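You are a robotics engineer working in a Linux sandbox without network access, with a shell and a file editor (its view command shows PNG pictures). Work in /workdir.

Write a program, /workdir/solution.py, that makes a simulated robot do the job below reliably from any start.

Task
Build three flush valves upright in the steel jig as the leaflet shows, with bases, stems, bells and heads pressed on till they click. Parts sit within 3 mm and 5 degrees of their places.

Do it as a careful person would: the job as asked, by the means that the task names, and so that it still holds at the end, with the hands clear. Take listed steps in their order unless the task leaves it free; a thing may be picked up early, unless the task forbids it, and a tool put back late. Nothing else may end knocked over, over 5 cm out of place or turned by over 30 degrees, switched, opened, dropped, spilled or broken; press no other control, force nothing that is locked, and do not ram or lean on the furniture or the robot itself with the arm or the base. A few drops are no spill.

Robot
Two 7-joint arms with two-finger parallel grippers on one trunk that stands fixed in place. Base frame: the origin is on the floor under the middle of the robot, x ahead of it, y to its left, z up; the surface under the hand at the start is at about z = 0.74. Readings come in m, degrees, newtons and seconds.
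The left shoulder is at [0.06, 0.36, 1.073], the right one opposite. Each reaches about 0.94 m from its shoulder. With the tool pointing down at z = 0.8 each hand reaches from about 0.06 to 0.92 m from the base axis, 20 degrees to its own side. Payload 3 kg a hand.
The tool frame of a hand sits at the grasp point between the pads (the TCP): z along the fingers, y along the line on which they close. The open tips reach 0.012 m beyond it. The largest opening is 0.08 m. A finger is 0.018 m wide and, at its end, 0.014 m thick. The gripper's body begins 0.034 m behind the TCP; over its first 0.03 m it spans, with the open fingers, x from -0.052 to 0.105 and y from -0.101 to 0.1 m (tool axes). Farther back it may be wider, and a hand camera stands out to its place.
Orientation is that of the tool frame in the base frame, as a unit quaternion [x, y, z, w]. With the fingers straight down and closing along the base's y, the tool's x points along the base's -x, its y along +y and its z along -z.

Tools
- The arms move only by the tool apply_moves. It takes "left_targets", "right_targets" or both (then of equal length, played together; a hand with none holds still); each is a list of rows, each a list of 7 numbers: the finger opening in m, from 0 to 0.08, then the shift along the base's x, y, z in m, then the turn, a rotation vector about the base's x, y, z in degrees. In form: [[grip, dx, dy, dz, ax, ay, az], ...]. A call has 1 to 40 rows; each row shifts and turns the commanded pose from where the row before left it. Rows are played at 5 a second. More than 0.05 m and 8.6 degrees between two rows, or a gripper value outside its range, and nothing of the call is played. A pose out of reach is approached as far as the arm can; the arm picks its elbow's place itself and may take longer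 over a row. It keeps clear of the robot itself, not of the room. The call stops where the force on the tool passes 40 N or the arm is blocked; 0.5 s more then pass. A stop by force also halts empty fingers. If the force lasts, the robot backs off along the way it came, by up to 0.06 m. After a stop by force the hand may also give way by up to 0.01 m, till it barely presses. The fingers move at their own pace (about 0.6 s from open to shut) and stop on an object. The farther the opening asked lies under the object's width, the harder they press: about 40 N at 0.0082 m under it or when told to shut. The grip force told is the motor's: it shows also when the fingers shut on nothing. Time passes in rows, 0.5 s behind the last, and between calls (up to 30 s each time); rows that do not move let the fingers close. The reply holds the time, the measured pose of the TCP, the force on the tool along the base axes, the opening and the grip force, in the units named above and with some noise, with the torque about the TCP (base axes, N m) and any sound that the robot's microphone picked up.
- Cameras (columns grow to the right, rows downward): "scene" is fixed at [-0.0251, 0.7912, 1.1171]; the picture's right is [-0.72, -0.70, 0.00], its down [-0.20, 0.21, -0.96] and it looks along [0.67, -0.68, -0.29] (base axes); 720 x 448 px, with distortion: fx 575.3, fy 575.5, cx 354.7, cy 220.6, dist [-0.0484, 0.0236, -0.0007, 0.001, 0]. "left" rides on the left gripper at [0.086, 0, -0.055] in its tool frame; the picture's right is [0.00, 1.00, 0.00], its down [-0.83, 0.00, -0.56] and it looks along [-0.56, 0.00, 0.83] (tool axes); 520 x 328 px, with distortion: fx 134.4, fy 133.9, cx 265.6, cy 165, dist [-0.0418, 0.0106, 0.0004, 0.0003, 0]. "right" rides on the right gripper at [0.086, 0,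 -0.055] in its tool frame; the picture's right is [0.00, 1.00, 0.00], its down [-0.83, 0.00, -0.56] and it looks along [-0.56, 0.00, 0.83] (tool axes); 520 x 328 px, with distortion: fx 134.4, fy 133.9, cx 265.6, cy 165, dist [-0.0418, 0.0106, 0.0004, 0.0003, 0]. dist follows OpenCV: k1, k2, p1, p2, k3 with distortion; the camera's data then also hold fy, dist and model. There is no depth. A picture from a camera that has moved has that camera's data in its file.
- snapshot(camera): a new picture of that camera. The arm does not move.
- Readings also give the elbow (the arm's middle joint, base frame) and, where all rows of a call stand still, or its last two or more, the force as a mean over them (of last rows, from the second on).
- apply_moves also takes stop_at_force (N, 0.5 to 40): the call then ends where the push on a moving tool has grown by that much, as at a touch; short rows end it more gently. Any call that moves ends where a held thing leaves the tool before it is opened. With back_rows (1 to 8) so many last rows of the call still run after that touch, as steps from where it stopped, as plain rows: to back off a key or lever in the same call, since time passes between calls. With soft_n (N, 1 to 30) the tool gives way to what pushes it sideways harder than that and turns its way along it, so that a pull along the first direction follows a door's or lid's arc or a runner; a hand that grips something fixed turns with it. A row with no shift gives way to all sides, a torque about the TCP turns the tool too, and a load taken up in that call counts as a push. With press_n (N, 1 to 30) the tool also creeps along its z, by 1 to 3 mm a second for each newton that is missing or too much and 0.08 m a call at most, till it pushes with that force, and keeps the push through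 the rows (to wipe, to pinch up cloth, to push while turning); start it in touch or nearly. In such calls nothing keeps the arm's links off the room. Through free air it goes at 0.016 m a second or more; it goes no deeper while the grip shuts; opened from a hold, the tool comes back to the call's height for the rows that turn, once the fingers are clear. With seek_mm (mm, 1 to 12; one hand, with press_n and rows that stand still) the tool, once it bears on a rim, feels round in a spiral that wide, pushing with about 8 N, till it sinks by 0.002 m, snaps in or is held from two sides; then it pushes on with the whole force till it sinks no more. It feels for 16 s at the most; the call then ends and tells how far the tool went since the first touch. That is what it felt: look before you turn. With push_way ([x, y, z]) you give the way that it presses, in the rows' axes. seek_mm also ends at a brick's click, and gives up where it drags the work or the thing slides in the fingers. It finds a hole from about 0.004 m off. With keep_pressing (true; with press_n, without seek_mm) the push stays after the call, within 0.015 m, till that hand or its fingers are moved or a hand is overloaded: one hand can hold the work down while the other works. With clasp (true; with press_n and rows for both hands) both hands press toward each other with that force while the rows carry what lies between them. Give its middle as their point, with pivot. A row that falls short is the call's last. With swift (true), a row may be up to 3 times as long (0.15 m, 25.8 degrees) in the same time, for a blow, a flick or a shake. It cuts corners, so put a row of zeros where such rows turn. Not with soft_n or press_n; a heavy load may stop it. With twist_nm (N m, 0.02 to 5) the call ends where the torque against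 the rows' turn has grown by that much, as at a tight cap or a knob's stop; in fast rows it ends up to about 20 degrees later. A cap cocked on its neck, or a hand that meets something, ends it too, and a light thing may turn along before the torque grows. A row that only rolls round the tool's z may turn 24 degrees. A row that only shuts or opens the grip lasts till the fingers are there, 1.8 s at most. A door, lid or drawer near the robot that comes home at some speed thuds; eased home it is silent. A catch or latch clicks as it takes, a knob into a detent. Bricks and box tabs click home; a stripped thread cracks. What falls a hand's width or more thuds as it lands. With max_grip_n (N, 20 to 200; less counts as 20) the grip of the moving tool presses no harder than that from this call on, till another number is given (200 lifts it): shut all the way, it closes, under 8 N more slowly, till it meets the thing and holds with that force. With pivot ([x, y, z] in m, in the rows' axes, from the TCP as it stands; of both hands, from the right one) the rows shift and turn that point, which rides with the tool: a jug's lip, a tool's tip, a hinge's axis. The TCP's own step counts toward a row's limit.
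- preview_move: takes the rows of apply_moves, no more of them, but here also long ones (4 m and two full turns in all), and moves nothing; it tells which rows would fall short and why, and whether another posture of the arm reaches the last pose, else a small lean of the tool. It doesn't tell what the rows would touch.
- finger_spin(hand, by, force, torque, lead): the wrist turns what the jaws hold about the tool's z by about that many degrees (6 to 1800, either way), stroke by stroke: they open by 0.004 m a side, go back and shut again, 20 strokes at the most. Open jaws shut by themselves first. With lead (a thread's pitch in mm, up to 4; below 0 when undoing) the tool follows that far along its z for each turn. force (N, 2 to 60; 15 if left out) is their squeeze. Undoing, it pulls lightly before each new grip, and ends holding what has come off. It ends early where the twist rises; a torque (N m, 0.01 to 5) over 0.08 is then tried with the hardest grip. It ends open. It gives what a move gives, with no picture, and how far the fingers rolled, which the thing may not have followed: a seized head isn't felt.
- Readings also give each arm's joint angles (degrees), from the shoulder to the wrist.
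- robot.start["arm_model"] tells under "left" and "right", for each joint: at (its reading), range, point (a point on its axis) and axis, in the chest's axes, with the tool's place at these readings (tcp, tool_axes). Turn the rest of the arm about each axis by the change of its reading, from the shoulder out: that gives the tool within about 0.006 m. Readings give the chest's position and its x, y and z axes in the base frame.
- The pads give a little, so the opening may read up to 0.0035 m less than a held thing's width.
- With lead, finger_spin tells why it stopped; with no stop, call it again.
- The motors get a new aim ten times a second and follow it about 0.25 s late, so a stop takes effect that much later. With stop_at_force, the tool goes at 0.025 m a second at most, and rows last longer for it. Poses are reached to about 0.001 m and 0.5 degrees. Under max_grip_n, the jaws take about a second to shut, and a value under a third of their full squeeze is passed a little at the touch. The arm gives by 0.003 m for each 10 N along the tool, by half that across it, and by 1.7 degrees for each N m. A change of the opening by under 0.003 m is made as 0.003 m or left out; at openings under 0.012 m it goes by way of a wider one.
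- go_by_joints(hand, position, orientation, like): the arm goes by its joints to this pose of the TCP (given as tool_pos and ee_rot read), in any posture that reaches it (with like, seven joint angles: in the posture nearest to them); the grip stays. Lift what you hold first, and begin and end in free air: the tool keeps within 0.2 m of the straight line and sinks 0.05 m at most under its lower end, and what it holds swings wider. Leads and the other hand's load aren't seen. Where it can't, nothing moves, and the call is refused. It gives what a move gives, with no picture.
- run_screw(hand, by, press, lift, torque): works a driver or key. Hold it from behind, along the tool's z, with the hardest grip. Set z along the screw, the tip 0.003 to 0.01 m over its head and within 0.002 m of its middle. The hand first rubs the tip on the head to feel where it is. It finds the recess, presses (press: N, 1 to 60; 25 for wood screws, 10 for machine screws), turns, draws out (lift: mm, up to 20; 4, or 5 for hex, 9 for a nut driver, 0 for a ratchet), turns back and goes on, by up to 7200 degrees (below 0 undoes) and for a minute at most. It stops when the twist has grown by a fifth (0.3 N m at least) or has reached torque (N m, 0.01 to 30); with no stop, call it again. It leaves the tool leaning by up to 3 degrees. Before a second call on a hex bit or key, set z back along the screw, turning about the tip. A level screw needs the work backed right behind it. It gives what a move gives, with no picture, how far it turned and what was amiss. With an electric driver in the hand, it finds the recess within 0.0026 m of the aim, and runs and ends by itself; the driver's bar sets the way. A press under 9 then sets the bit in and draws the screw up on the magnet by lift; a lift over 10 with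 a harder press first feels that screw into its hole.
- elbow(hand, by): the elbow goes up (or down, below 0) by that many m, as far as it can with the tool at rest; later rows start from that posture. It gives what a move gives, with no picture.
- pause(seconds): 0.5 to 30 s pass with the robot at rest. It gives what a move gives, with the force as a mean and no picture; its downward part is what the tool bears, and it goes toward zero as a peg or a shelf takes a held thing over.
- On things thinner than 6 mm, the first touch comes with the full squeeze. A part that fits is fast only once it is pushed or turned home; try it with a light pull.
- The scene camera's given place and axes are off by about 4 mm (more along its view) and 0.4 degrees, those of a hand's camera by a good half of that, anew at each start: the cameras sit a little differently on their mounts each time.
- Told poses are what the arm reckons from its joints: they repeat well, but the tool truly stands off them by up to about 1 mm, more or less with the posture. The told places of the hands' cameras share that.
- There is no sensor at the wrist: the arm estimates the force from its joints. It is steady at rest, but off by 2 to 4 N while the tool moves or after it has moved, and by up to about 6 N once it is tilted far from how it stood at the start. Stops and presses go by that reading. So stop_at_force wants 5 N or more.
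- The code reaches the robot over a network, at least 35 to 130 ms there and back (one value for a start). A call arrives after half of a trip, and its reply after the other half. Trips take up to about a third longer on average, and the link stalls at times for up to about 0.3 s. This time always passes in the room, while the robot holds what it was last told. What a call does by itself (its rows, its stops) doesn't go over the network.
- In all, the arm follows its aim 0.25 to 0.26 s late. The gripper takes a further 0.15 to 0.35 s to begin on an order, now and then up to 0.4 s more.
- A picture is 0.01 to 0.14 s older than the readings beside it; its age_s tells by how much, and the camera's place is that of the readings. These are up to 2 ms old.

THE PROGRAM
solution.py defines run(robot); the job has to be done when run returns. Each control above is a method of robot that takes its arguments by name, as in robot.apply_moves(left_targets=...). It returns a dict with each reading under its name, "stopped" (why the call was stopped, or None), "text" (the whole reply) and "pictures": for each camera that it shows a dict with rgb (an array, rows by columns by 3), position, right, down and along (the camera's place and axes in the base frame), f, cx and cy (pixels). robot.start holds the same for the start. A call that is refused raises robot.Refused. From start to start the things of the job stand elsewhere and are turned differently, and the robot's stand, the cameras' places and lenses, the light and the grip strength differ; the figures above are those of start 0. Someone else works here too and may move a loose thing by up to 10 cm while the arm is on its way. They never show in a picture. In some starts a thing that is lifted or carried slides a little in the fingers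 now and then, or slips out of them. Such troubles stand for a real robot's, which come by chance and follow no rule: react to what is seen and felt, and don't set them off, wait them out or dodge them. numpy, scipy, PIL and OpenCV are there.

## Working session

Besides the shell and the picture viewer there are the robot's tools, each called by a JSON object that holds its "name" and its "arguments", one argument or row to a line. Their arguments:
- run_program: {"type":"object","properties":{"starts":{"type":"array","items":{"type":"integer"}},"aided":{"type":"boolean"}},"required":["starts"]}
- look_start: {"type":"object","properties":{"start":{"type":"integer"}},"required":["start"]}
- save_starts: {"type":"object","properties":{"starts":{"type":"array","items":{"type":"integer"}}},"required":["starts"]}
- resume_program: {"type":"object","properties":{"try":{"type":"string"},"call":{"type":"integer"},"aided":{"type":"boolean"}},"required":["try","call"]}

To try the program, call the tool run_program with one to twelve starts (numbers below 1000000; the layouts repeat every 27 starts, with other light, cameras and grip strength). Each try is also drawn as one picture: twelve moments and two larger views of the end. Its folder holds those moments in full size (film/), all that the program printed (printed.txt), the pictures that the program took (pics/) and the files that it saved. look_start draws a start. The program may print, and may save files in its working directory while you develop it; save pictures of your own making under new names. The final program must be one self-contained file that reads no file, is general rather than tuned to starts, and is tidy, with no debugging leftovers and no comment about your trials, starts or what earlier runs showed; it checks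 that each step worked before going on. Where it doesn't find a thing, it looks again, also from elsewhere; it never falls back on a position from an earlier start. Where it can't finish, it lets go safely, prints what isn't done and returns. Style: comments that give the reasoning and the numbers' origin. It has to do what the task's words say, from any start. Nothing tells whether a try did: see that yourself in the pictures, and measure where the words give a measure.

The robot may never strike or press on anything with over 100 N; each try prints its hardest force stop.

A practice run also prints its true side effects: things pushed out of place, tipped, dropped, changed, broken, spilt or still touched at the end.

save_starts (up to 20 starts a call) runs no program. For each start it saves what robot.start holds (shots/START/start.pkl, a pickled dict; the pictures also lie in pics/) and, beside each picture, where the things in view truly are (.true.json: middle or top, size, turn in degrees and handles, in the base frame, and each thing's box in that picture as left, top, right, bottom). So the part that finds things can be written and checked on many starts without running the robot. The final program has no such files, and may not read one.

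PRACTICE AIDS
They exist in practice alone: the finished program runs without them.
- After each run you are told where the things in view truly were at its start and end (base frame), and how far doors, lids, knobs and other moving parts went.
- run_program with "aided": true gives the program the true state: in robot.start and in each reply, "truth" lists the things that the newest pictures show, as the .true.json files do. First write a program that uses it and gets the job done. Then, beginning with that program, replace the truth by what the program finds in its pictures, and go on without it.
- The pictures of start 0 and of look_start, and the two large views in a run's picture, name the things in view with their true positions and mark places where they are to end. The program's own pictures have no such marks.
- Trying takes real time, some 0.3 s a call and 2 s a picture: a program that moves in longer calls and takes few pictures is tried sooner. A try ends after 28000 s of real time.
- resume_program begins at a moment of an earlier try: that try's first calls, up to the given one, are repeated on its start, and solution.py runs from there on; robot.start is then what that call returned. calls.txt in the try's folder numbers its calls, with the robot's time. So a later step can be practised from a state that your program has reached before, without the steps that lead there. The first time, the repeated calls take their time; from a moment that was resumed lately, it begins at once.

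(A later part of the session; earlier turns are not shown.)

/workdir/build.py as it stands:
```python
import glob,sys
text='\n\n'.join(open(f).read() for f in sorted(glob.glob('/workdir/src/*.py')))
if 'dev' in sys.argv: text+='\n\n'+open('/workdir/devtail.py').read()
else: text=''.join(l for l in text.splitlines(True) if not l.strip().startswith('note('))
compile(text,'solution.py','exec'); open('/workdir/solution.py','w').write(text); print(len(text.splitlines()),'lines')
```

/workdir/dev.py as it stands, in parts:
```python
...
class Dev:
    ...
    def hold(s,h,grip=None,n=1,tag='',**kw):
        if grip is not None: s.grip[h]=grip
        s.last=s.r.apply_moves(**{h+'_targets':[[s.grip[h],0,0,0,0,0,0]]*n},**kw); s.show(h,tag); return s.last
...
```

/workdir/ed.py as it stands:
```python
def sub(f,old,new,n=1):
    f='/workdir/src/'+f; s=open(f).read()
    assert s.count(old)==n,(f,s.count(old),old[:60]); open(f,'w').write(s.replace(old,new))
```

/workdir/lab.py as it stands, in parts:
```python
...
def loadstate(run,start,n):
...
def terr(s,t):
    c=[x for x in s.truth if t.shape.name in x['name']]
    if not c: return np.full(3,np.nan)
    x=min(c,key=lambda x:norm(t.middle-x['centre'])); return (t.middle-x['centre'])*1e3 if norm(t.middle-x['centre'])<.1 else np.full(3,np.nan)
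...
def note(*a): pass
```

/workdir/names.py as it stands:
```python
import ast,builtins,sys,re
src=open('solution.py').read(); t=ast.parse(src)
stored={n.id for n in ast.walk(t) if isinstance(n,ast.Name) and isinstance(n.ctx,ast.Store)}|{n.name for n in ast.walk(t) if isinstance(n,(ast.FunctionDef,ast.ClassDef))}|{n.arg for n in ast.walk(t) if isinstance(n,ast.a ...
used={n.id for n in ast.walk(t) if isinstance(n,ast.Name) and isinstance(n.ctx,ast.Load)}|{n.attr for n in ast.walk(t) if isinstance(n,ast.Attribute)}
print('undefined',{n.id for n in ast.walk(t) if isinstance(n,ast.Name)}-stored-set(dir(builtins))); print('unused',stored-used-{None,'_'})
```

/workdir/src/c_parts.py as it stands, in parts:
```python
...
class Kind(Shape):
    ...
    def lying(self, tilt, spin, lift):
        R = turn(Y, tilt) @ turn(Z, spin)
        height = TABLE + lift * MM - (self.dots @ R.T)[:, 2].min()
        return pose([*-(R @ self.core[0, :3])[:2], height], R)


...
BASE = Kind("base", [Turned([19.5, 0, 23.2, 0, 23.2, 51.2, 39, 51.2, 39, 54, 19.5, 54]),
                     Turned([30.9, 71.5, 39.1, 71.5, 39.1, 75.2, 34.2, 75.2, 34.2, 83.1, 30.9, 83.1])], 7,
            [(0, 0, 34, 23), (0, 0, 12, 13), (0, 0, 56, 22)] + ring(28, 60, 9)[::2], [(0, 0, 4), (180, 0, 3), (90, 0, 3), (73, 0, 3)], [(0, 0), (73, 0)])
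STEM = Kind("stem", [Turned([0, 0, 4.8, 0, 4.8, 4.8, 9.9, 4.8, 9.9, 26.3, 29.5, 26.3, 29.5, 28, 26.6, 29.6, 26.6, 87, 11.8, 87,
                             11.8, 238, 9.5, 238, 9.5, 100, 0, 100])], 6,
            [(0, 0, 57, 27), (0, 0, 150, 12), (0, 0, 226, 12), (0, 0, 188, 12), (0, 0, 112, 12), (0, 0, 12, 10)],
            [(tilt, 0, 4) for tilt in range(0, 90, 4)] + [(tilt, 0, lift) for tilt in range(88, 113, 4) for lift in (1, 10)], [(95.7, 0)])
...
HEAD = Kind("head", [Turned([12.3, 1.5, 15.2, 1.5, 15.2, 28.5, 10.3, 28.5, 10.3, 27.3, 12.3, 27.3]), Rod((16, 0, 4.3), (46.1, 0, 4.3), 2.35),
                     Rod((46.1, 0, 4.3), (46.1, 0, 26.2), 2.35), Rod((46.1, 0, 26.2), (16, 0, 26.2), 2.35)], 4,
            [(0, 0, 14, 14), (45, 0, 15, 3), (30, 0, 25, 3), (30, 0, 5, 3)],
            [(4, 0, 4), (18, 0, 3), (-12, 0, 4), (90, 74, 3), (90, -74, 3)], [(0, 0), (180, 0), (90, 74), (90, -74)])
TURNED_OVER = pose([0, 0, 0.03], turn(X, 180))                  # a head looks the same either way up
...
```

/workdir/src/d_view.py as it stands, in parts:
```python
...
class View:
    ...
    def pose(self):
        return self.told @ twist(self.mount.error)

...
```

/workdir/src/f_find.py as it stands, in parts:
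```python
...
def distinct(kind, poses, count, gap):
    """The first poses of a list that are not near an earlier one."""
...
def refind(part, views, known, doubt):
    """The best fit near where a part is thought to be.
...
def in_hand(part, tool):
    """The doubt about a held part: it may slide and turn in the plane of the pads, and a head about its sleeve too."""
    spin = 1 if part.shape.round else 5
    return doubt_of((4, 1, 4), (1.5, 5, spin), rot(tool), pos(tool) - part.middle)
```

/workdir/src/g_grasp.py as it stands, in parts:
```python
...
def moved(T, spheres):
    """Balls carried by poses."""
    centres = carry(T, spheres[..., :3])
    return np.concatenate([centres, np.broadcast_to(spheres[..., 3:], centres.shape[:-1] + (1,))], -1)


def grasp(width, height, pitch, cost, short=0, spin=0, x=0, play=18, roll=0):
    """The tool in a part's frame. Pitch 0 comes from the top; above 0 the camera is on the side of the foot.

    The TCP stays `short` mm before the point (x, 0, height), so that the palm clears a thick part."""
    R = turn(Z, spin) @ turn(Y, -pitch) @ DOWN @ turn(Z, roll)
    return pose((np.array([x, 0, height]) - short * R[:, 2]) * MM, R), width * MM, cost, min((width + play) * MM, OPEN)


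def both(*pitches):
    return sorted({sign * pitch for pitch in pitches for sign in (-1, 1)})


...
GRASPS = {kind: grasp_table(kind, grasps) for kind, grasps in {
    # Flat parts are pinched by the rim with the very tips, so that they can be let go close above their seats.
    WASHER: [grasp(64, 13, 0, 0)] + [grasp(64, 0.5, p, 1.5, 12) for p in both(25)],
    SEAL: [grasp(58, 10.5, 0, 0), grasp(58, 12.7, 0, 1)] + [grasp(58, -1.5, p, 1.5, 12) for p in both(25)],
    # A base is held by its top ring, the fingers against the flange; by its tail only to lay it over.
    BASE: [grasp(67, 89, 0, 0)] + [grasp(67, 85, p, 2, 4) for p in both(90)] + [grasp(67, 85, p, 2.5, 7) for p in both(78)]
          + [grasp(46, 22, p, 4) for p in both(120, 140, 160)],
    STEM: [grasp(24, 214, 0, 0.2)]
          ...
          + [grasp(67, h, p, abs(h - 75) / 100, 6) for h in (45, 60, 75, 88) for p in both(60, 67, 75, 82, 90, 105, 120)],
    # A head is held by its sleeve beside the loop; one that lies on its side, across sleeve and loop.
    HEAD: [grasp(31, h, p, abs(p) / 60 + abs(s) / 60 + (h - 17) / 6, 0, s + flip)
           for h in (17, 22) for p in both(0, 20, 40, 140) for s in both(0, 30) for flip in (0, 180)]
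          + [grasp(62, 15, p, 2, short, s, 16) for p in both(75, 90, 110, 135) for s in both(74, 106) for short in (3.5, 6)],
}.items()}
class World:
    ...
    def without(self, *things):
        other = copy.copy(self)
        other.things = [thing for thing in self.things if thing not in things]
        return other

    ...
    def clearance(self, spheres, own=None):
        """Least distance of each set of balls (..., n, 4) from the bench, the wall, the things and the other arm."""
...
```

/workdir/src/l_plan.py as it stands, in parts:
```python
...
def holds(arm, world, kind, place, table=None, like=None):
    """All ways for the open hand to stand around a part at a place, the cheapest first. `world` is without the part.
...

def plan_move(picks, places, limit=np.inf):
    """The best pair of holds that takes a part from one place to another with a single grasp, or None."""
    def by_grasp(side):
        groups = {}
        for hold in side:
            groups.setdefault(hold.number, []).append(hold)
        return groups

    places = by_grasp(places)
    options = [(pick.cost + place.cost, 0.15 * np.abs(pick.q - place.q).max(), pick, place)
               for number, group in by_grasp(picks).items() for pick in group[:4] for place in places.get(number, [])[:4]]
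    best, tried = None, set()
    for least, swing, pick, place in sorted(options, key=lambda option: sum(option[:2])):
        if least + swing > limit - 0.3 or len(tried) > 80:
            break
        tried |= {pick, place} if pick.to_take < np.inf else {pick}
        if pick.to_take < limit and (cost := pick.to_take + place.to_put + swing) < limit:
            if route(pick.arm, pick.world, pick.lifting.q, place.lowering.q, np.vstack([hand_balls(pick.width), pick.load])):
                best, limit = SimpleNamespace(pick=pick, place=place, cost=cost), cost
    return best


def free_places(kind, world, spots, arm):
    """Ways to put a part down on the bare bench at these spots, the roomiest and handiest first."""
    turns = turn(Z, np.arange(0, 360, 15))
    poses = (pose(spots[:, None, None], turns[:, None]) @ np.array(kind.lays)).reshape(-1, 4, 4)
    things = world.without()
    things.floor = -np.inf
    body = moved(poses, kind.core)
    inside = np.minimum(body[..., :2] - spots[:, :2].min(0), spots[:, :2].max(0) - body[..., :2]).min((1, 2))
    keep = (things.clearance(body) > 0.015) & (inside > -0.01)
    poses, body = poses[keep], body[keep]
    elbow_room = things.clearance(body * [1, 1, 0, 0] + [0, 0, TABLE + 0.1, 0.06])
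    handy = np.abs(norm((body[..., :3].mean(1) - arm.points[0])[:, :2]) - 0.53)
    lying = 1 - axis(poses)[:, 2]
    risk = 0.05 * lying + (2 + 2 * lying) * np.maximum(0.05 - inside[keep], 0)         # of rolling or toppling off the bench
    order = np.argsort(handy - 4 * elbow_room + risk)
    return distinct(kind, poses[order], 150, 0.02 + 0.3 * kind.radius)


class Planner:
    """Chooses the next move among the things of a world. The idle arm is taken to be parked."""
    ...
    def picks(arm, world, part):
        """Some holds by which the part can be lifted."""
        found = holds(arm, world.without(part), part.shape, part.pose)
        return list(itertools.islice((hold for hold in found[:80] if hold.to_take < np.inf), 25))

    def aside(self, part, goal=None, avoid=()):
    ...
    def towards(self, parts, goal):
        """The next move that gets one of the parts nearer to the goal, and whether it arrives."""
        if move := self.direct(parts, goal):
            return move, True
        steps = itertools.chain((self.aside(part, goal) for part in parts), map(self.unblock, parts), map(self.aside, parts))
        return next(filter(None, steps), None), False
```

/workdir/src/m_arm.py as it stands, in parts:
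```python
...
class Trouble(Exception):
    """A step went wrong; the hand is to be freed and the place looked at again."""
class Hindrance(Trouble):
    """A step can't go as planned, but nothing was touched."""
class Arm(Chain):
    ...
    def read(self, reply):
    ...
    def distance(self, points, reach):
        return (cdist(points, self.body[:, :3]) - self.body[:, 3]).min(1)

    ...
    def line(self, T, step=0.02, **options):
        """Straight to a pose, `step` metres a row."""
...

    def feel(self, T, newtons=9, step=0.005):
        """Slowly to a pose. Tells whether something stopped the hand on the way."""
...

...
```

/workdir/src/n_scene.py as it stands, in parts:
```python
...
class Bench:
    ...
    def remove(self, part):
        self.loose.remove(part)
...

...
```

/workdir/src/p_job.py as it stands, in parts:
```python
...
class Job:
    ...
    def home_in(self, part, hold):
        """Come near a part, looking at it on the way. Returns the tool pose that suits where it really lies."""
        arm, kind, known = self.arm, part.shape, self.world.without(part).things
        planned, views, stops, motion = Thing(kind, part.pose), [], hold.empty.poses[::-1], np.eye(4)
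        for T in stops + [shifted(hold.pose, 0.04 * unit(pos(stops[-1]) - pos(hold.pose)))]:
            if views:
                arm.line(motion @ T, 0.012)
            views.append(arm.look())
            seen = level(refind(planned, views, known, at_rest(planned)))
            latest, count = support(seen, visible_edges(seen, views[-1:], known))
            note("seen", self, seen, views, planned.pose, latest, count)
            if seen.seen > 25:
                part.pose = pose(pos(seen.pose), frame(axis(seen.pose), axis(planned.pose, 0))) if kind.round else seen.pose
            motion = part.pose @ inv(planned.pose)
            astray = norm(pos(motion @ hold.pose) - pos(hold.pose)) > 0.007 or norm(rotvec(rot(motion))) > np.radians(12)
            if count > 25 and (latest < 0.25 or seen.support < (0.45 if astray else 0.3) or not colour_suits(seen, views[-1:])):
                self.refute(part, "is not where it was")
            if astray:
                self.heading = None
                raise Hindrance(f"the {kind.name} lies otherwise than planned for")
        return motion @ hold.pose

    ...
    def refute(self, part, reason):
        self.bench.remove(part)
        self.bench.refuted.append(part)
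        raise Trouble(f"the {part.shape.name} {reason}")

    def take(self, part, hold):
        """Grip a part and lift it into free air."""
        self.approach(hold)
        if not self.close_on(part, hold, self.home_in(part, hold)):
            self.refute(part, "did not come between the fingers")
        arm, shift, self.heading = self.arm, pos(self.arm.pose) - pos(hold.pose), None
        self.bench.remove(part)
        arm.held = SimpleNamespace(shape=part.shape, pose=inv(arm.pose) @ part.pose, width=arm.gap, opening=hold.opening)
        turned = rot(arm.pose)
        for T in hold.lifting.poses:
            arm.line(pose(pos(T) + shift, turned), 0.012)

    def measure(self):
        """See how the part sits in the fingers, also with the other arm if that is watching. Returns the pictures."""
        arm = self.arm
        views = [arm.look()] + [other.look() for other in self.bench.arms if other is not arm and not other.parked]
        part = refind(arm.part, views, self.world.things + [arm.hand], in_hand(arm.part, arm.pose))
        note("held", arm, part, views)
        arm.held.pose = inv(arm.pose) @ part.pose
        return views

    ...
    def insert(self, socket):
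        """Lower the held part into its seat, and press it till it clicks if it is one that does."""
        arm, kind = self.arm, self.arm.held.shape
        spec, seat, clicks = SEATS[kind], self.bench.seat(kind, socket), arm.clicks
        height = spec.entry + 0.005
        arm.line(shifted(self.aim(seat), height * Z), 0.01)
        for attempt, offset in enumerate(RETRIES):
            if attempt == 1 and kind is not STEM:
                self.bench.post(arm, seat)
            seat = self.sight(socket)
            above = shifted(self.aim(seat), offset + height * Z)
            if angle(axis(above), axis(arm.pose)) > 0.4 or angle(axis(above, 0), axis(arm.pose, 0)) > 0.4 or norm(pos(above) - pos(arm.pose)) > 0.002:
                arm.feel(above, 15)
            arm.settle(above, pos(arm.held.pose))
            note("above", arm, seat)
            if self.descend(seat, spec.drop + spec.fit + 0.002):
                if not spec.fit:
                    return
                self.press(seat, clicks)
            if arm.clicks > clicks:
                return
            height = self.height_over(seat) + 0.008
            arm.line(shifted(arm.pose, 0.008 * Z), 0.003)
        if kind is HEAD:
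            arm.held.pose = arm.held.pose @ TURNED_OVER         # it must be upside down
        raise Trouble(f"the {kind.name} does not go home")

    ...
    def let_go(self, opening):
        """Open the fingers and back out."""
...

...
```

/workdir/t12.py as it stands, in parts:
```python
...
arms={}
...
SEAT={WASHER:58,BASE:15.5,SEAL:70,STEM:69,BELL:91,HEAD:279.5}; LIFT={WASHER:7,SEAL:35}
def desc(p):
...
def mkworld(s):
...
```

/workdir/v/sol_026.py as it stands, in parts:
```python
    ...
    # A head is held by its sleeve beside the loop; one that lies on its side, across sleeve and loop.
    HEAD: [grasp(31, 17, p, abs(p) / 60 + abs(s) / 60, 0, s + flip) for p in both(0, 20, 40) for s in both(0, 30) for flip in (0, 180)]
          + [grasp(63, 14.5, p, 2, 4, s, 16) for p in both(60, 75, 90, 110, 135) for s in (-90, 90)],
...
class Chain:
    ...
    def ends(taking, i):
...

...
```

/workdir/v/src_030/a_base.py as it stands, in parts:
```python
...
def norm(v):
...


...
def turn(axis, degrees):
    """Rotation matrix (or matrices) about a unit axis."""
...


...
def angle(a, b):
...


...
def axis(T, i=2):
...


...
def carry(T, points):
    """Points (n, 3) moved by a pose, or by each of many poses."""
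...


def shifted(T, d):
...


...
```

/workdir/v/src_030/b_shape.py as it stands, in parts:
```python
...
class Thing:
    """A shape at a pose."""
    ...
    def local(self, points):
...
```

```bash
cd /workdir && python - <<'E'
from ed import sub
sub('p_job.py','''            if views:
                arm.line(motion @ T, 0.012)
''','''            if views and arm.feel(motion @ T, 14, 0.012):
                raise Trouble(f"the hand met something on the way to the {kind.name}")
''')
sub('p_job.py','''    def take(self, part, hold):
''','''    def wedged(self, part):
        """Whether the gripped part goes through the tray's wall and bears the tray with it. A part weighs under 1 N.

        The trial lift ends with a step down, as the grip did, since the force reading depends on the last move."""
        arm, spine = self.arm, carry(part.pose, np.linspace(0 * Z, part.shape.high[2] * Z, 120))
        if not any(thing.shape is TRAY and thing.distance(spine).min() < MM for thing in self.world.things):
            return False
        rest, T = arm.force[2], arm.pose
        for height in (0.02, 0.015):
            arm.line(shifted(T, height * Z), 0.005)
        weight = rest - arm.force[2]
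        arm.line(T, 0.005)
        note("weight", weight)
        return weight > 2

    def take(self, part, hold):
''')
sub('p_job.py','''        self.bench.remove(part)
        arm.held = SimpleNamespace''','''        if self.wedged(part):
            self.bench.loose.remove(part)       # from now on just a thing to keep clear of
            self.remarks.append(f"A {part.shape.name} is wedged in the tray's wall, and was left there.")
            self.let_go(hold.opening)
            raise Hindrance(f"the {part.shape.name} does not come free")
        self.bench.remove(part)
        arm.held = SimpleNamespace''')
sub('p_job.py','''        part = refind(arm.part, views, self.world.things + [arm.hand], in_hand(arm.part, arm.pose))
        note("held", arm, part, views)
''','''        known, doubt = self.world.things + [arm.hand], in_hand(arm.part, arm.pose)
        part = refind(arm.part, views, known, doubt)
        for wider in (3, 8):                    # it may have swung far round
            if part.support < 0.3 and (other := refind(arm.part, views, known, doubt / wider ** 2)).support > part.support + 0.15:
                part = other
        note("held", arm, part, views)
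''')
E
export OMP_NUM_THREADS=1 OPENBLAS_NUM_THREADS=1; cat > t42.py <<'E'
from lab import *
for n in (61,62,63,81,82):
    s=loadstate(36,118,n); p=Thing(STEM,s.prior); d=in_hand(p,s.holder['pose'])
    out=[]
    for w in (1,3,8):
        t=refind(p,s.views,s.known,d/w**2); out.append('%.2f %s tilt %d'%(t.support,terr(s,t).round(),angle(axis(t.pose),Z)))
    print(n,out)
E
python t42.py; cat t12.py
```

```text
61 ['0.12 [ 26. -27.  43.] tilt 3', '0.24 [nan nan nan] tilt 56', '0.50 [  8. -12.  -4.] tilt 70']
62 ['0.18 [ 26. -24.  51.] tilt 4', '0.28 [ 15. -10.  60.] tilt 34', '0.21 [ 27. -24.  52.] tilt 3']
63 ['0.17 [ 26. -23.  51.] tilt 4', '0.17 [ 26. -23.  51.] tilt 4', '0.28 [-7. 16. 56.] tilt 43']
81 ['0.15 [ -9. -13.  28.] tilt 77', '0.63 [-1.  4.  0.] tilt 49', '0.52 [ 27. -64. -31.] tilt 30']
82 ['0.25 [  7. -12.  -8.] tilt 11', '0.53 [0. 0. 0.] tilt 32', '0.36 [17. 26. 41.] tilt 117']
from lab import *
st=pickle.load(open('shots/0/start.pkl','rb'))
class A(Chain):
    def bounds(s): return np.array([0,5.,0]),.1
arms={}
for h in ('left','right'):
    t=time.time(); arms[h]=A(st['arm_model'][h],np.array(st['chest position'])); arms[h].side=h; arms[h].home=np.radians([0,-20,0,120,0,50,0])
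SEAT={WASHER:58,BASE:15.5,SEAL:70,STEM:69,BELL:91,HEAD:279.5}; LIFT={WASHER:7,SEAL:35}
def desc(p):
    T=GRASPS[p.part.shape].pose[p.pick.number]; return '%s%.1f(h%d,%d%s)'%(p.pick.arm.side[0],p.cost,T[2,3]*1e3,-np.sign(T[2,0]+1e-9)*angle(-Z,axis(T)),'E'*int(abs(T[2,1])>.5))
def mkworld(s):
    J,K=loadworld(s); w=World(); w.things+=K+[Thing(CLOTH,K[4].pose)]; w.wall=J[0]+.46; w.arms=list(arms.values())
    spots=grid(J,(.45,.8),.03); x,y,_=(spots-J).T; return J,K,w,spots[(x>-.185)&(x<.405)&(abs(y)<.745)]
if __name__=='__main__':
  kinds=[k for k in KINDS if k.name in sys.argv] or KINDS
  for s in [int(a) for a in sys.argv[1:] if a.isdigit()]:
    J,K,w,spots=mkworld(s); print('==',s,end=' ')
    loose=[k for k in K if isinstance(k.shape,Kind)]
    for kind in KINDS:
        t0=time.time()
        if kind in kinds: print('|',kind.name,end=' ')
        for y in (SOCKETS[::-1] if kind in (WASHER,BASE,SEAL) else SOCKETS):
            seat=K[0].pose@pose(np.array([0,y,SEAT[kind]])*MM,turn(Z,-90)); goal=shifted(seat,LIFT.get(kind,0)*MM*Z); parts=[k for k in loose if k.shape is kind]; part=parts[0]
            for _ in range(6*(kind in kinds)):
                m,arr=Planner(w,loose,spots).towards(parts,goal)
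                if not m: print('NONE',end=' '); break
                if arr: print(desc(m),end=' '); part=m.part; break
                print('[%s %s ->%s]'%(m.part.shape.name,desc(m),np.round((m.place.part.middle-J)[:2],2)),end=' '); m.part.pose=m.place.part.pose
            loose.remove(part); part.pose=seat
        if kind in kinds: print('%ds'%(time.time()-t0),end=' ',flush=True)
    print()
```

```bash
cd /workdir && export OMP_NUM_THREADS=1 OPENBLAS_NUM_THREADS=1; cat > t41.py <<'E'
# a dropped part in each way of lying, somewhere near where it was taken: can the planner get it to its seat?
from t12 import *
cases={'base':[(180,0),(73,0),(90,0)],'bell':[(180,0),(93.8,0)],'head':[(180,0),(90,74),(90,-74)],'stem':[(95.7,0)],'washer':[(0,0)],'seal':[(0,0)]}
kinds=[k for k in KINDS if k.name in sys.argv]
for s in [int(a) for a in sys.argv[1:] if a.isdigit()]:
  for kind in kinds:
    for lay in cases[kind.name]:
        rng=np.random.default_rng(s*100+len(kind.name)+int(lay[0])+int(lay[1])+200)
        J,K,w,spots=mkworld(s); loose=[k for k in K if isinstance(k.shape,Kind)]; n=rng.integers(3)
        for k in KINDS:
            for i,y in enumerate(SOCKETS[::-1] if k in (WASHER,BASE,SEAL) else SOCKETS):
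                seat=K[0].pose@pose(np.array([0,y,SEAT[k]])*MM,turn(Z,-90))
                if k is kind and i==n: break
                part=next(p for p in loose if p.shape is k); loose.remove(part); part.pose=seat
            if k is kind: break
        goal=shifted(seat,LIFT.get(kind,0)*MM*Z); part=next(p for p in loose if p.shape is kind); home=part.middle*[1,1,0]
        others=w.without(part); others.arms=[]; others.floor=-9
        for _ in range(500):
            xy=home+np.r_[rng.normal(0,.05,2),0]; onmat=any(t.shape in (LEFT_MAT,RIGHT_MAT) and (np.abs(t.local(xy)[:2])<[.16,.14]).all() for t in K)
            T=pose(xy+.0062*onmat*Z,turn(Z,rng.uniform(0,360)))@kind.lying(*lay,0); P=carry(T,kind.dots)
            if xy[0]>J[0]-.22 and min(t.distance(P).min() for t in others.things)>-.0003: break
        part.pose=T; t0=time.time(); print(s,kind.name,lay,'sock',y,np.round(xy-J,2)[:2],end=' ')
        for _ in range(5):
            m,arr=Planner(w,loose,spots).towards([part],goal)
            if not m: print('NONE',end=' '); break
            if arr: print('OK',desc(m),end=' '); break
            print('[%s %s t%d]'%(m.part.shape.name[:4],desc(m),angle(axis(m.place.part.pose),Z)),end=' '); m.part.pose=m.place.part.pose
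        print('%ds'%(time.time()-t0),flush=True)
E
(timeout 560 python t41.py base 0 4 8 12 > v/o1.txt &) ; timeout 560 python t41.py bell head 0 4 8 > v/o2.txt; sleep 5; cat v/o1.txt v/o2.txt
```

```text
0 base (180, 0) sock -110 [0.24 0.5 ] NONE 3s
0 base (73, 0) sock -110 [0.11 0.54] 0 bell (180, 0) sock 110 [-0.07 -0.46] Traceback (most recent call last):
  File "/workdir/t41.py", line 24, in <module>
    m,arr=Planner(w,loose,spots).towards([part],goal)
          ~~~~~~~~~~~~~~~~~~~~~~~~~~~~~~^^^^^^^^^^^^^
  File "/workdir/src/l_plan.py", line 286, in towards
    return next(filter(None, steps), None), False
           ~~~~^^^^^^^^^^^^^^^^^^^^^^^^^^^
  File "/workdir/src/l_plan.py", line 285, in <genexpr>
    steps = itertools.chain((self.aside(part, goal) for part in parts), map(self.unblock, parts), map(self.aside, parts))
                             ~~~~~~~~~~^^^^^^^^^^^^
  File "/workdir/src/l_plan.py", line 257, in aside
    move = plan_move(picks, holds(arm, around, part.shape, place, like=picks))
  File "/workdir/src/l_plan.py", line 195, in plan_move
    if route(pick.arm, pick.world, pick.lifting.q, place.lowering.q, np.vstack([hand_balls(pick.width), pick.load])):
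       ~~~~~^^^^^^^^^^^^^^^^^^^^^^^^^^^^^^^^^^^^^^^^^^^^^^^^^^^^^^^^^^^^^^^^^^^^^^^^^^^^^^^^^^^^^^^^^^^^^^^^^^^^^^^^
  File "/workdir/src/l_plan.py", line 167, in route
    likely = np.vstack([seeds[2:], *arm.trail[-8:], track[:, 1::2][reached[:, 1::2]]])
                                    ^^^^^^^^^
AttributeError: 'A' object has no attribute 'trail'. Did you mean: 'strain'?
Traceback (most recent call last):
  File "/workdir/t41.py", line 24, in <module>
    m,arr=Planner(w,loose,spots).towards([part],goal)
          ~~~~~~~~~~~~~~~~~~~~~~~~~~~~~~^^^^^^^^^^^^^
  File "/workdir/src/l_plan.py", line 283, in towards
    if move := self.direct(parts, goal):
               ~~~~~~~~~~~^^^^^^^^^^^^^
  File "/workdir/src/l_plan.py", line 240, in direct
    move = plan_move(holds(arm, world.without(part), part.shape, part.pose), places, best.cost if best else np.inf)
  File "/workdir/src/l_plan.py", line 195, in plan_move
    if route(pick.arm, pick.world, pick.lifting.q, place.lowering.q, np.vstack([hand_balls(pick.width), pick.load])):
       ~~~~~^^^^^^^^^^^^^^^^^^^^^^^^^^^^^^^^^^^^^^^^^^^^^^^^^^^^^^^^^^^^^^^^^^^^^^^^^^^^^^^^^^^^^^^^^^^^^^^^^^^^^^^^
  File "/workdir/src/l_plan.py", line 167, in route
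    likely = np.vstack([seeds[2:], *arm.trail[-8:], track[:, 1::2][reached[:, 1::2]]])
                                    ^^^^^^^^^
AttributeError: 'A' object has no attribute 'trail'. Did you mean: 'strain'?
```

```bash
cd /workdir && export OMP_NUM_THREADS=1 OPENBLAS_NUM_THREADS=1; python - <<'E'
s=open('t12.py').read()
s=s.replace("arms[h].side=h;","arms[h].side=h; arms[h].trail=[]; arms[h].rng=np.random.default_rng(0);")
open('t12.py','w').write(s)
E
(timeout 560 python t41.py base 0 4 8 12 > v/o1.txt 2>&1 &) ; timeout 560 python t41.py bell head 0 4 8 > v/o2.txt 2>&1; sleep 5; cat v/o1.txt v/o2.txt | cut -c1-200
```

```text
0 base (180, 0) sock -110 [0.24 0.5 ] NONE 3s
0 base (73, 0) sock -110 [0.11 0.54] OK l0.9(h89,0) 0s
0 base (90, 0) sock -110 [0.05 0.46] OK l3.9(h86,-78) 0s
4 base (180, 0) sock 110 [0.09 0.07] NONE 7s
4 base (73, 0) sock -110 [0.21 0.33] [base l5.5(h86,78) t73] OK l1.6(h89,0) 2s
4 base (90, 0) sock 110 [0.16 0.28] OK l3.7(h86,-78) 0s
8 base (180, 0) sock -110 [0.2  0.42] NONE 4s
8 base (73, 0) sock 110 [0.11 0.11] NONE 0s
8 base (90, 0) sock 110 [0.18 0.25] OK l3.1(h86,-78) 0s
12 base (180, 0) sock 110 [0.13 0.15] NONE 5s
12 base (73, 0) sock 0 [0.13 0.45] OK l0.7(h89,0) 0s
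12 base (90, 0) sock 0 [0.05 0.47] OK l4.0(h86,-78) 0s
0 bell (180, 0) sock 110 [-0.07 -0.46] [bell r2.0(h73,105) t93] OK r1.0(h75,-89) 4s
0 bell (93.8, 0) sock 110 [-0.06 -0.46] OK r1.0(h88,-89) 0s
0 head (180, 0) sock 110 [-0.18 -0.12] NONE 7s
0 head (90, 74) sock -110 [-0.12 -0.28] [head r2.9(h15,89) t89] [head r3.0(h15,89) t89] [head r3.0(h15,89) t89] [head r2.7(h15,-89) t89] [head r3.0(h15,-89) t89] 67s
0 head (90, -74) sock -110 [-0.22 -0.26] OK l4.3(h15,-89) 0s
4 bell (180, 0) sock -110 [ 0.   -0.28] OK r1.6(h45,89) 0s
4 bell (93.8, 0) sock -110 [-0.11 -0.32] OK r0.7(h75,-89) 0s
4 head (180, 0) sock -110 [-0.15 -0.49] NONE 3s
4 head (90, 74) sock -110 [-0.22 -0.53] OK r5.1(h16,-75) 0s
4 head (90, -74) sock -110 [-0.11 -0.51] OK r5.1(h16,-75) 0s
8 bell (180, 0) sock 110 [ 0.05 -0.36] [bell r2.5(h58,105) t93] OK r1.1(h75,-89) 5s
8 bell (93.8, 0) sock 110 [ 0.02 -0.3 ] OK r1.4(h75,-82) 1s
8 head (180, 0) sock 110 [-0.09 -0.34] NONE 3s
8 head (90, 74) sock 0 [-0.17 -0.51] [head r3.2(h15,-89) t89] [head r10.5(h16,-75) t89] OK l6.8(h15,-89) 15s
8 head (90, -74) sock -110 [-0.2  -0.27] NONE 0s
```

```bash
cd /workdir && export OMP_NUM_THREADS=1 OPENBLAS_NUM_THREADS=1; python - <<'E'
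from ed import sub
sub('c_parts.py','[(0, 0), (180, 0), (90, 74), (90, -74)])','[(0, 0), (90, 74), (90, -74), (180, 0)])')
sub('g_grasp.py','for p in both(120, 140, 160)],','for p in both(75, 90, 105, 120, 140, 160)],')
sub('g_grasp.py','for p in both(75, 90, 110, 135) for s in both(74, 106) for short in (3.5, 6)],','for p in both(45, 60, 90, 120, 135) for s in both(74, 106) for short in (3.5, 6)],')
sub('l_plan.py','''    """Ways to put a part down on the bare bench at these spots, the roomiest and handiest first."""
    turns = turn(Z, np.arange(0, 360, 15))
    poses = (pose(spots[:, None, None], turns[:, None]) @ np.array(kind.lays)).reshape(-1, 4, 4)
    things = world.without()
    things.floor = -np.inf
    body = moved(poses, kind.core)
    inside = np.minimum(body[..., :2] - spots[:, :2].min(0), spots[:, :2].max(0) - body[..., :2]).min((1, 2))
    keep = (things.clearance(body) > 0.015) & (inside > -0.01)
    poses, body = poses[keep], body[keep]
    elbow_room = things.clearance(body * [1, 1, 0, 0] + [0, 0, TABLE + 0.1, 0.06])
    handy = np.abs(norm((body[..., :3].mean(1) - arm.points[0])[:, :2]) - 0.53)
    lying = 1 - axis(poses)[:, 2]
    risk = 0.05 * lying + (2 + 2 * lying) * np.maximum(0.05 - inside[keep], 0)         # of rolling or toppling off the bench
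    order = np.argsort(handy - 4 * elbow_room + risk)
    return distinct(kind, poses[order], 150, 0.02 + 0.3 * kind.radius)
''','''    """Ways to put a part down on the bare bench at these spots: upright before lying, the roomiest and handiest first."""
    things = world.without()
    things.floor = -np.inf
    for lay in kind.lays:
        poses = (pose(spots[:, None], turn(Z, np.arange(0, 360, 15))) @ lay).reshape(-1, 4, 4)
        body = moved(poses, kind.core)
        inside = np.minimum(body[..., :2] - spots[:, :2].min(0), spots[:, :2].max(0) - body[..., :2]).min((1, 2))
        keep = (things.clearance(body) > 0.015) & (inside > -0.01)
        poses, body = poses[keep], body[keep]
        elbow_room = things.clearance(body * [1, 1, 0, 0] + [0, 0, TABLE + 0.1, 0.06])
        handy = np.abs(norm((body[..., :3].mean(1) - arm.points[0])[:, :2]) - 0.53)
        risk = (4 - 2 * abs(lay[2, 2])) * np.maximum(0.05 - inside[keep], 0)            # of rolling or toppling off the bench
        yield from distinct(kind, poses[np.argsort(handy - 4 * elbow_room + risk)], 150 if kind is STEM else 60, 0.02 + 0.3 * kind.radius)
''')
E
(timeout 560 python t41.py base 0 4 8 12 > v/o1.txt 2>&1 &) ; timeout 560 python t41.py head 0 4 8 > v/o2.txt 2>&1; sleep 5; cat v/o1.txt v/o2.txt | cut -c1-200
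```

```text
0 base (180, 0) sock -110 [0.24 0.5 ] NONE 3s
0 base (73, 0) sock -110 [0.11 0.54] OK l0.9(h89,0) 0s
0 base (90, 0) sock -110 [0.05 0.46] OK l3.9(h86,-78) 0s
4 base (180, 0) sock 110 [0.09 0.07] NONE 6s
4 base (73, 0) sock -110 [0.21 0.33] [base l5.5(h86,78) t73] OK l1.6(h89,0) 2s
4 base (90, 0) sock 110 [0.16 0.28] OK l3.7(h86,-78) 0s
8 base (180, 0) sock -110 [0.2  0.42] NONE 4s
8 base (73, 0) sock 110 [0.11 0.11] NONE 0s
8 base (90, 0) sock 110 [0.18 0.25] OK l3.1(h86,-78) 0s
12 base (180, 0) sock 110 [0.13 0.15] NONE 4s
12 base (73, 0) sock 0 [0.13 0.45] OK l0.7(h89,0) 0s
12 base (90, 0) sock 0 [0.05 0.47] OK l4.0(h86,-78) 0s
0 head (180, 0) sock 110 [-0.18 -0.12] [head l3.3(h10,135) t180] [head l2.8(h10,135) t180] [head l2.8(h10,135) t180] [head l2.6(h10,135) t180] [head l2.6(h10,135) t180] 125s
0 head (90, 74) sock -110 [-0.12 -0.28] OK r5.2(h19,45) 0s
0 head (90, -74) sock -110 [-0.22 -0.26] OK l4.3(h15,-89) 0s
4 head (180, 0) sock -110 [-0.15 -0.49] [head r2.8(h10,135) t180] [head r3.0(h10,135) t180] [head r3.1(h10,135) t180] [head r2.9(h10,135) t180] [head r3.1(h10,135) t180] 120s
4 head (90, 74) sock -110 [-0.22 -0.53] OK r3.9(h19,45) 0s
4 head (90, -74) sock -110 [-0.11 -0.51] OK r3.9(h19,45) 0s
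8 head (180, 0) sock 110 [-0.09 -0.34] [head r3.0(h10,135) t180] [head r3.5(h10,135) t180] [head r2.8(h10,135) t180] [head r2.9(h10,135) t180] [head r2.9(h10,135) t180] 127s
8 head (90, 74) sock 0 [-0.17 -0.51] OK r5.6(h19,45) 0s
8 head (90, -74) sock -110 [-0.2  -0.27] NONE 0s
```

```bash
cd /workdir && export OMP_NUM_THREADS=1 OPENBLAS_NUM_THREADS=1; python - <<'E'
from ed import sub
sub('c_parts.py','[(0, 0), (90, 74), (90, -74), (180, 0)])','[(0, 0), (90, 74), (90, -74)])')
sub('g_grasp.py','for p in both(45, 60, 90, 120, 135) for s','for p in both(45, 60, 75, 90) for s')
sub('g_grasp.py','for p in both(0, 20, 40, 140) for s','for p in both(0, 20, 40) for s')
sub('p_job.py','''        if kind is HEAD:
            arm.held.pose = arm.held.pose @ TURNED_OVER         # it must be upside down
''','''        if kind is HEAD and arm.gap > 0.05:     # it was taken lying on its side, and its ends have been mistaken
            arm.held.pose = arm.held.pose @ TURNED_OVER
''')
E
cat > t43.py <<'E'
from t12 import *
J,K,w,spots=mkworld(0); loose=[k for k in K if isinstance(k.shape,Kind)]
part=next(p for p in loose if p.shape is BASE); a=arms['left']
tb=GRASPS[BASE]; D=lambda n:'h%d,%d'%(tb.pose[n][2,3]*1e3,-np.sign(tb.pose[n][2,0]+1e-9)*angle(-Z,axis(tb.pose[n])))
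print([D(n) for n in range(len(tb.pose))])
P=Planner(w,loose,spots)
for name,T in (('flip',pose(J*[1,1,0]+[.24,.5,0])@BASE.lying(180,0,0)),('lay',pose(J*[1,1,0]+[0,.6,0])@BASE.lays[1]),('lay',pose(J*[1,1,0]+[0,.6,0],turn(Z,180))@BASE.lays[1]),('lay90',pose(J*[1,1,0]+[0,.6,0],turn(Z,180))@BASE.lying(90,0,0))):
    part.pose=T; h=holds(a,P.world.without(part),BASE,T)
    print(name,sorted({D(x.number) for x in h}),'|',sorted({D(x.number) for x in h if x.to_take<np.inf}),'|',sorted({D(x.number) for x in P.picks(a,P.world,part)}))
E
python t43.py
```

```text
['h89,0', 'h86,-78', 'h86,78', 'h22,-159', 'h22,-140', 'h22,-119', 'h22,-105', 'h22,-89', 'h22,89', 'h22,105', 'h22,119', 'h22,140', 'h22,159']
flip ['h22,-140', 'h22,-159', 'h22,105', 'h22,119', 'h22,140', 'h22,159'] | ['h22,-140', 'h22,-159', 'h22,105', 'h22,119', 'h22,140', 'h22,159'] | ['h22,-140', 'h22,-159', 'h22,140', 'h22,159']
lay ['h22,-105', 'h22,-119', 'h22,-89', 'h22,105', 'h22,89', 'h86,-78', 'h86,78'] | ['h22,-105', 'h22,-119', 'h22,-89', 'h22,105', 'h22,89', 'h86,-78', 'h86,78'] | ['h22,-105', 'h22,-89', 'h22,105', 'h22,89', 'h86,-78', 'h86,78']
lay ['h22,-105', 'h22,-119', 'h22,-89', 'h22,105', 'h22,89', 'h86,-78', 'h86,78', 'h89,0'] | ['h22,-105', 'h22,-119', 'h22,-89', 'h22,105', 'h22,89', 'h86,-78', 'h86,78', 'h89,0'] | ['h22,-105', 'h22,-89', 'h86,-78', 'h86,78', 'h89,0']
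lay90 ['h22,-105', 'h22,-119', 'h22,-140', 'h22,-89', 'h22,105', 'h22,119', 'h22,89', 'h86,-78', 'h86,78'] | ['h22,-105', 'h22,-119', 'h22,-140', 'h22,-89', 'h22,105', 'h22,119', 'h22,89', 'h86,-78', 'h86,78'] | ['h22,-105', 'h22,-119', 'h22,-89', 'h86,-78', 'h86,78']
```

```bash
cd /workdir && export OMP_NUM_THREADS=1 OPENBLAS_NUM_THREADS=1; python - <<'E'
from ed import sub
sub('l_plan.py','''def plan_move(picks, places, limit=np.inf):
    """The best pair of holds that takes a part from one place to another with a single grasp, or None."""
    def by_grasp(side):
        groups = {}
        for hold in side:
            groups.setdefault(hold.number, []).append(hold)
        return groups

    places = by_grasp(places)
    options = [(pick.cost + place.cost, 0.15 * np.abs(pick.q - place.q).max(), pick, place)
               for number, group in by_grasp(picks).items() for pick in group[:4] for place in places.get(number, [])[:4]]
''','''def by_grasp(found):
    """The first four holds of each grasp."""
    groups = {}
    for hold in found:
        groups.setdefault(hold.number, []).append(hold)
    return {number: group[:4] for number, group in groups.items()}


def plan_move(picks, places, limit=np.inf):
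    """The best pair of holds that takes a part from one place to another with a single grasp, or None."""
    places = by_grasp(places)
    options = [(pick.cost + place.cost, 0.15 * np.abs(pick.q - place.q).max(), pick, place)
               for number, group in by_grasp(picks).items() for pick in group for place in places.get(number, [])]
''')
sub('l_plan.py','''        found = holds(arm, world.without(part), part.shape, part.pose)
        return list(itertools.islice((hold for hold in found[:80] if hold.to_take < np.inf), 25))
''','''        groups = by_grasp(holds(arm, world.without(part), part.shape, part.pose))
        found = sorted(itertools.chain(*groups.values()), key=lambda hold: hold.cost)
        return list(itertools.islice((hold for hold in found[:80] if hold.to_take < np.inf), 30))
''')
E
(timeout 560 python t41.py base 0 4 8 12 16 20 > v/o1.txt 2>&1 &) ; sed -i 's/(180,0),(90,74),(90,-74)/(90,74),(90,-74),(0,0)/' t41.py; timeout 560 python t41.py head 0 4 8 12 16 20 > v/o2.txt 2>&1; sleep 25; cat v/o1.txt v/o2.txt | cut -c1-200
```

```text
0 base (180, 0) sock -110 [0.24 0.5 ] [base l6.2(h22,105) t73] OK l1.0(h89,0) 2s
0 base (73, 0) sock -110 [0.11 0.54] OK l0.9(h89,0) 0s
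0 base (90, 0) sock -110 [0.05 0.46] OK l3.9(h86,-78) 0s
4 base (180, 0) sock 110 [0.09 0.07] NONE 4s
4 base (73, 0) sock -110 [0.21 0.33] [base l5.5(h86,78) t73] OK l1.6(h89,0) 2s
4 base (90, 0) sock 110 [0.16 0.28] OK l3.7(h86,-78) 0s
8 base (180, 0) sock -110 [0.2  0.42] [base l6.8(h22,105) t73] OK l1.2(h89,0) 2s
8 base (73, 0) sock 110 [0.11 0.11] NONE 0s
8 base (90, 0) sock 110 [0.18 0.25] OK l3.1(h86,-78) 0s
12 base (180, 0) sock 110 [0.13 0.15] NONE 3s
12 base (73, 0) sock 0 [0.13 0.45] OK l0.7(h89,0) 0s
12 base (90, 0) sock 0 [0.05 0.47] OK l4.0(h86,-78) 0s
16 base (180, 0) sock -110 [-0.01  0.22] [base r8.6(h22,105) t73] OK r1.0(h89,0) 15s
16 base (73, 0) sock 0 [0.18 0.28] OK l3.7(h86,-78) 0s
16 base (90, 0) sock 110 [0.13 0.36] OK l3.5(h86,-78) 0s
20 base (180, 0) sock 110 [0.17 0.3 ] [base l6.8(h22,105) t73] OK l1.2(h89,0) 6s
20 base (73, 0) sock -110 [0.1  0.49] OK l4.4(h86,-78) 0s
20 base (90, 0) sock -110 [0.15 0.48] OK l4.5(h86,-78) 0s
0 head (90, 74) sock -110 [-0.12 -0.28] OK r5.2(h19,45) 0s
0 head (90, -74) sock -110 [-0.22 -0.26] OK l4.3(h15,-89) 0s
0 head (0, 0) sock -110 [-0.19 -0.16] OK r1.6(h17,0) 0s
4 head (90, 74) sock -110 [-0.22 -0.53] OK r3.9(h19,45) 0s
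4 head (90, -74) sock -110 [-0.11 -0.51] OK r3.9(h19,45) 0s
4 head (0, 0) sock 110 [-0.17 -0.23] OK r2.7(h17,-39) 0s
8 head (90, 74) sock 0 [-0.17 -0.51] OK r5.6(h19,45) 0s
8 head (90, -74) sock -110 [-0.2  -0.27] NONE 0s
8 head (0, 0) sock -110 [-0.12 -0.13] OK r2.0(h17,0) 1s
12 head (90, 74) sock 110 [-0.02 -0.25] [head r2.9(h15,-89) t89] [head r9.3(h15,-89) t89] OK l6.2(h17,45) 23s
12 head (90, -74) sock 110 [-0.03 -0.37] OK r2.9(h15,-89) 0s
12 head (0, 0) sock -110 [-0.15 -0.29] OK r0.8(h17,0) 0s
16 head (90, 74) sock -110 [-0.21 -0.28] OK r4.3(h19,45) 0s
16 head (90, -74) sock 0 [ 0.02 -0.59] NONE 0s
16 head (0, 0) sock -110 [-0.13 -0.24] OK r1.6(h17,0) 0s
20 head (90, 74) sock 0 [-0.07 -0.26] [head r7.2(h15,89) t89] OK r4.6(h19,45) 2s
20 head (90, -74) sock 0 [ 0.01 -0.34] OK r3.8(h16,-75) 0s
20 head (0, 0) sock 0 [-0.09 -0.26] OK r1.4(h17,-20) 0s
```

```bash
cd /workdir && export OMP_NUM_THREADS=1 OPENBLAS_NUM_THREADS=1; python - <<'E'
from ed import sub
sub('g_grasp.py','''for s in both(74, 106) for short in (3.5, 6)],''','''for s in both(74, 106) for short in (3.5, 6)]
          + [grasp(28, 15, 90, 3, 1, s, roll=roll) for s in both(74, 106) for roll in (-90, 90)],''')
sub('g_grasp.py','one that lies on its side, across sleeve and loop.','one that lies on its side, across sleeve and loop or by its ends.')
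E
(timeout 570 python t12.py stem bell head $(seq 0 12) > v/o1.txt 2>&1 &) ; timeout 570 python t12.py stem bell head $(seq 13 26) > v/o2.txt 2>&1; sleep 5; cat v/o1.txt v/o2.txt | sed -E 's/\(h[0-9]+,-?[0-9]+\)//g' | cut -c1-220
```

```text
== 0 | stem r0.8 r2.8 r1.8 7s | bell r1.2 r1.8 r0.5 5s | head l0.6 r0.9 r0.7 1s 
== 1 | stem r0.7 r1.1 r2.5 5s | bell l0.7 r1.9 r0.6 4s | head r0.5 l1.8 r1.6 3s 
== 2 | stem r0.9 r1.2 r1.7 6s | bell r0.9 r2.1 r0.5 6s | head l1.0 r1.3 r1.7 1s 
== 3 | stem r1.1 r1.5 r1.7 5s | bell l0.7 r1.8 r0.6 2s | head l0.8 r0.5 r2.1 0s 
== 4 | stem r0.8 r1.8 r2.9 8s | bell l0.9 r2.0 r0.7 3s | head l0.9 r1.1 r0.7 0s 
== 5 | stem r0.9 r1.6 r4.7 4s | bell l0.9 r2.0 r0.6 2s | head l1.9 r1.2 r1.7 0s 
== 6 | stem r1.1 r0.9 r3.6 4s | bell r0.9 r2.3 r0.5 5s | head l0.8 r0.8 r1.1 4s 
== 7 | stem r1.4 r1.5 r1.4 4s | bell l0.6 r1.9 r0.7 2s | head r1.4 r1.3 r0.8 1s 
== 8 | stem r0.9 r1.0 r1.8 6s | bell l0.7 r1.8 r0.5 2s | head l1.0 r1.2 r1.4 1s 
== 9 | stem r0.7 r2.8 [stem r4.2 ->[-0.12  0.04]] r1.8 28s | bell r0.7 r2.6 r0.6 2s | head r0.7 r1.3 r1.4 1s 
== 10 | stem r1.0 r1.5 r1.9 6s | bell r0.9 r2.1 r0.5 3s | head r1.0 r1.5 r1.7 1s 
== 11 | stem r0.6 r1.2 r2.8 7s | bell l1.0 r1.9 r0.7 3s | head r0.7 l1.1 r2.7 1s 
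== 12 | stem r1.0 r1.8 r1.6 4s | bell l0.7 r1.7 r0.6 2s | head l0.5 r0.8 r0.8 1s 
== 13 | stem r1.1 r1.4 [stem r4.0 ->[-0.18  0.07]] r1.1 20s | bell r1.3 l2.2 r0.6 6s | head l1.0 r1.6 r1.7 1s 
== 14 | stem r1.1 r1.0 r3.1 4s | bell l0.8 r1.9 r0.6 2s | head r0.8 r1.6 r2.2 3s 
== 15 | stem r1.3 r3.0 [stem r6.0(h56,-89E) ->[-0.1  -0.67]] r1.3 14s | bell r1.1 r2.1 r0.7 2s | head l1.0 r1.8 r1.0 1s 
== 16 | stem r0.9 r1.4 r1.4 6s | bell r1.2 r1.9 r0.4 6s | head l0.6 r0.4 r1.8 2s 
== 17 | stem r1.1 r1.0 [stem r4.2(h56,-89E) ->[-0.15  0.01]] r1.2 12s | bell r0.9 r2.7 r0.6 2s | head r1.2 r0.9 r0.8 0s 
== 18 | stem r1.1 r3.0 r4.7 4s | bell r1.1 r2.6 r0.5 4s | head l1.0 r1.1 r2.5 2s 
== 19 | stem r1.5 r1.6 r2.4 3s | bell r1.1 r2.3 r0.6 3s | head l1.4 r0.9 r1.5 1s 
== 20 | stem r0.7 r1.2 r2.0 5s | bell l0.8 r2.5 r0.6 2s | head r0.9 r1.0 r1.5 2s 
== 21 | stem r0.8 r0.6 r0.8 5s | bell l1.0 r1.9 r0.6 2s | head r1.0 r0.8 r1.4 2s 
== 22 | stem l1.2 r1.1 r1.7 6s | bell r1.0 l2.1 r0.5 5s | head l0.6 r0.8 r1.8 1s 
== 23 | stem r1.1 [stem r3.8 ->[-0.14 -0.62]] r1.0 [bell r0.3 ->[-0.12 -0.59]] [bell r0.3 ->[-0.15  0.04]] r3.9 19s | bell l0.7 r2.0 r0.7 1s | head l0.9 r0.8 r0.6 0s 
== 24 | stem r1.1 r1.9 [stem r3.0 ->[-0.18  0.01]] r1.2 13s | bell r0.7 r2.3 r0.6 1s | head r0.9 r1.0 r1.2 2s 
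== 25 | stem r1.0 r1.2 r1.0 4s | bell l0.7 r1.6 r0.5 4s | head l0.6 r1.7 l1.9 1s 
== 26 | stem r1.1 r2.9 [stem r5.0(h56,-89E) ->[-0.1  -0.59]] r0.9 9s | bell l1.0 r2.2 r0.6 2s | head l1.8 r0.7 r1.4 1s 
```

```bash
cd /workdir
python build.py dev && python names.py
```

```text
2156 lines
undefined set()
unused {'face'}
```

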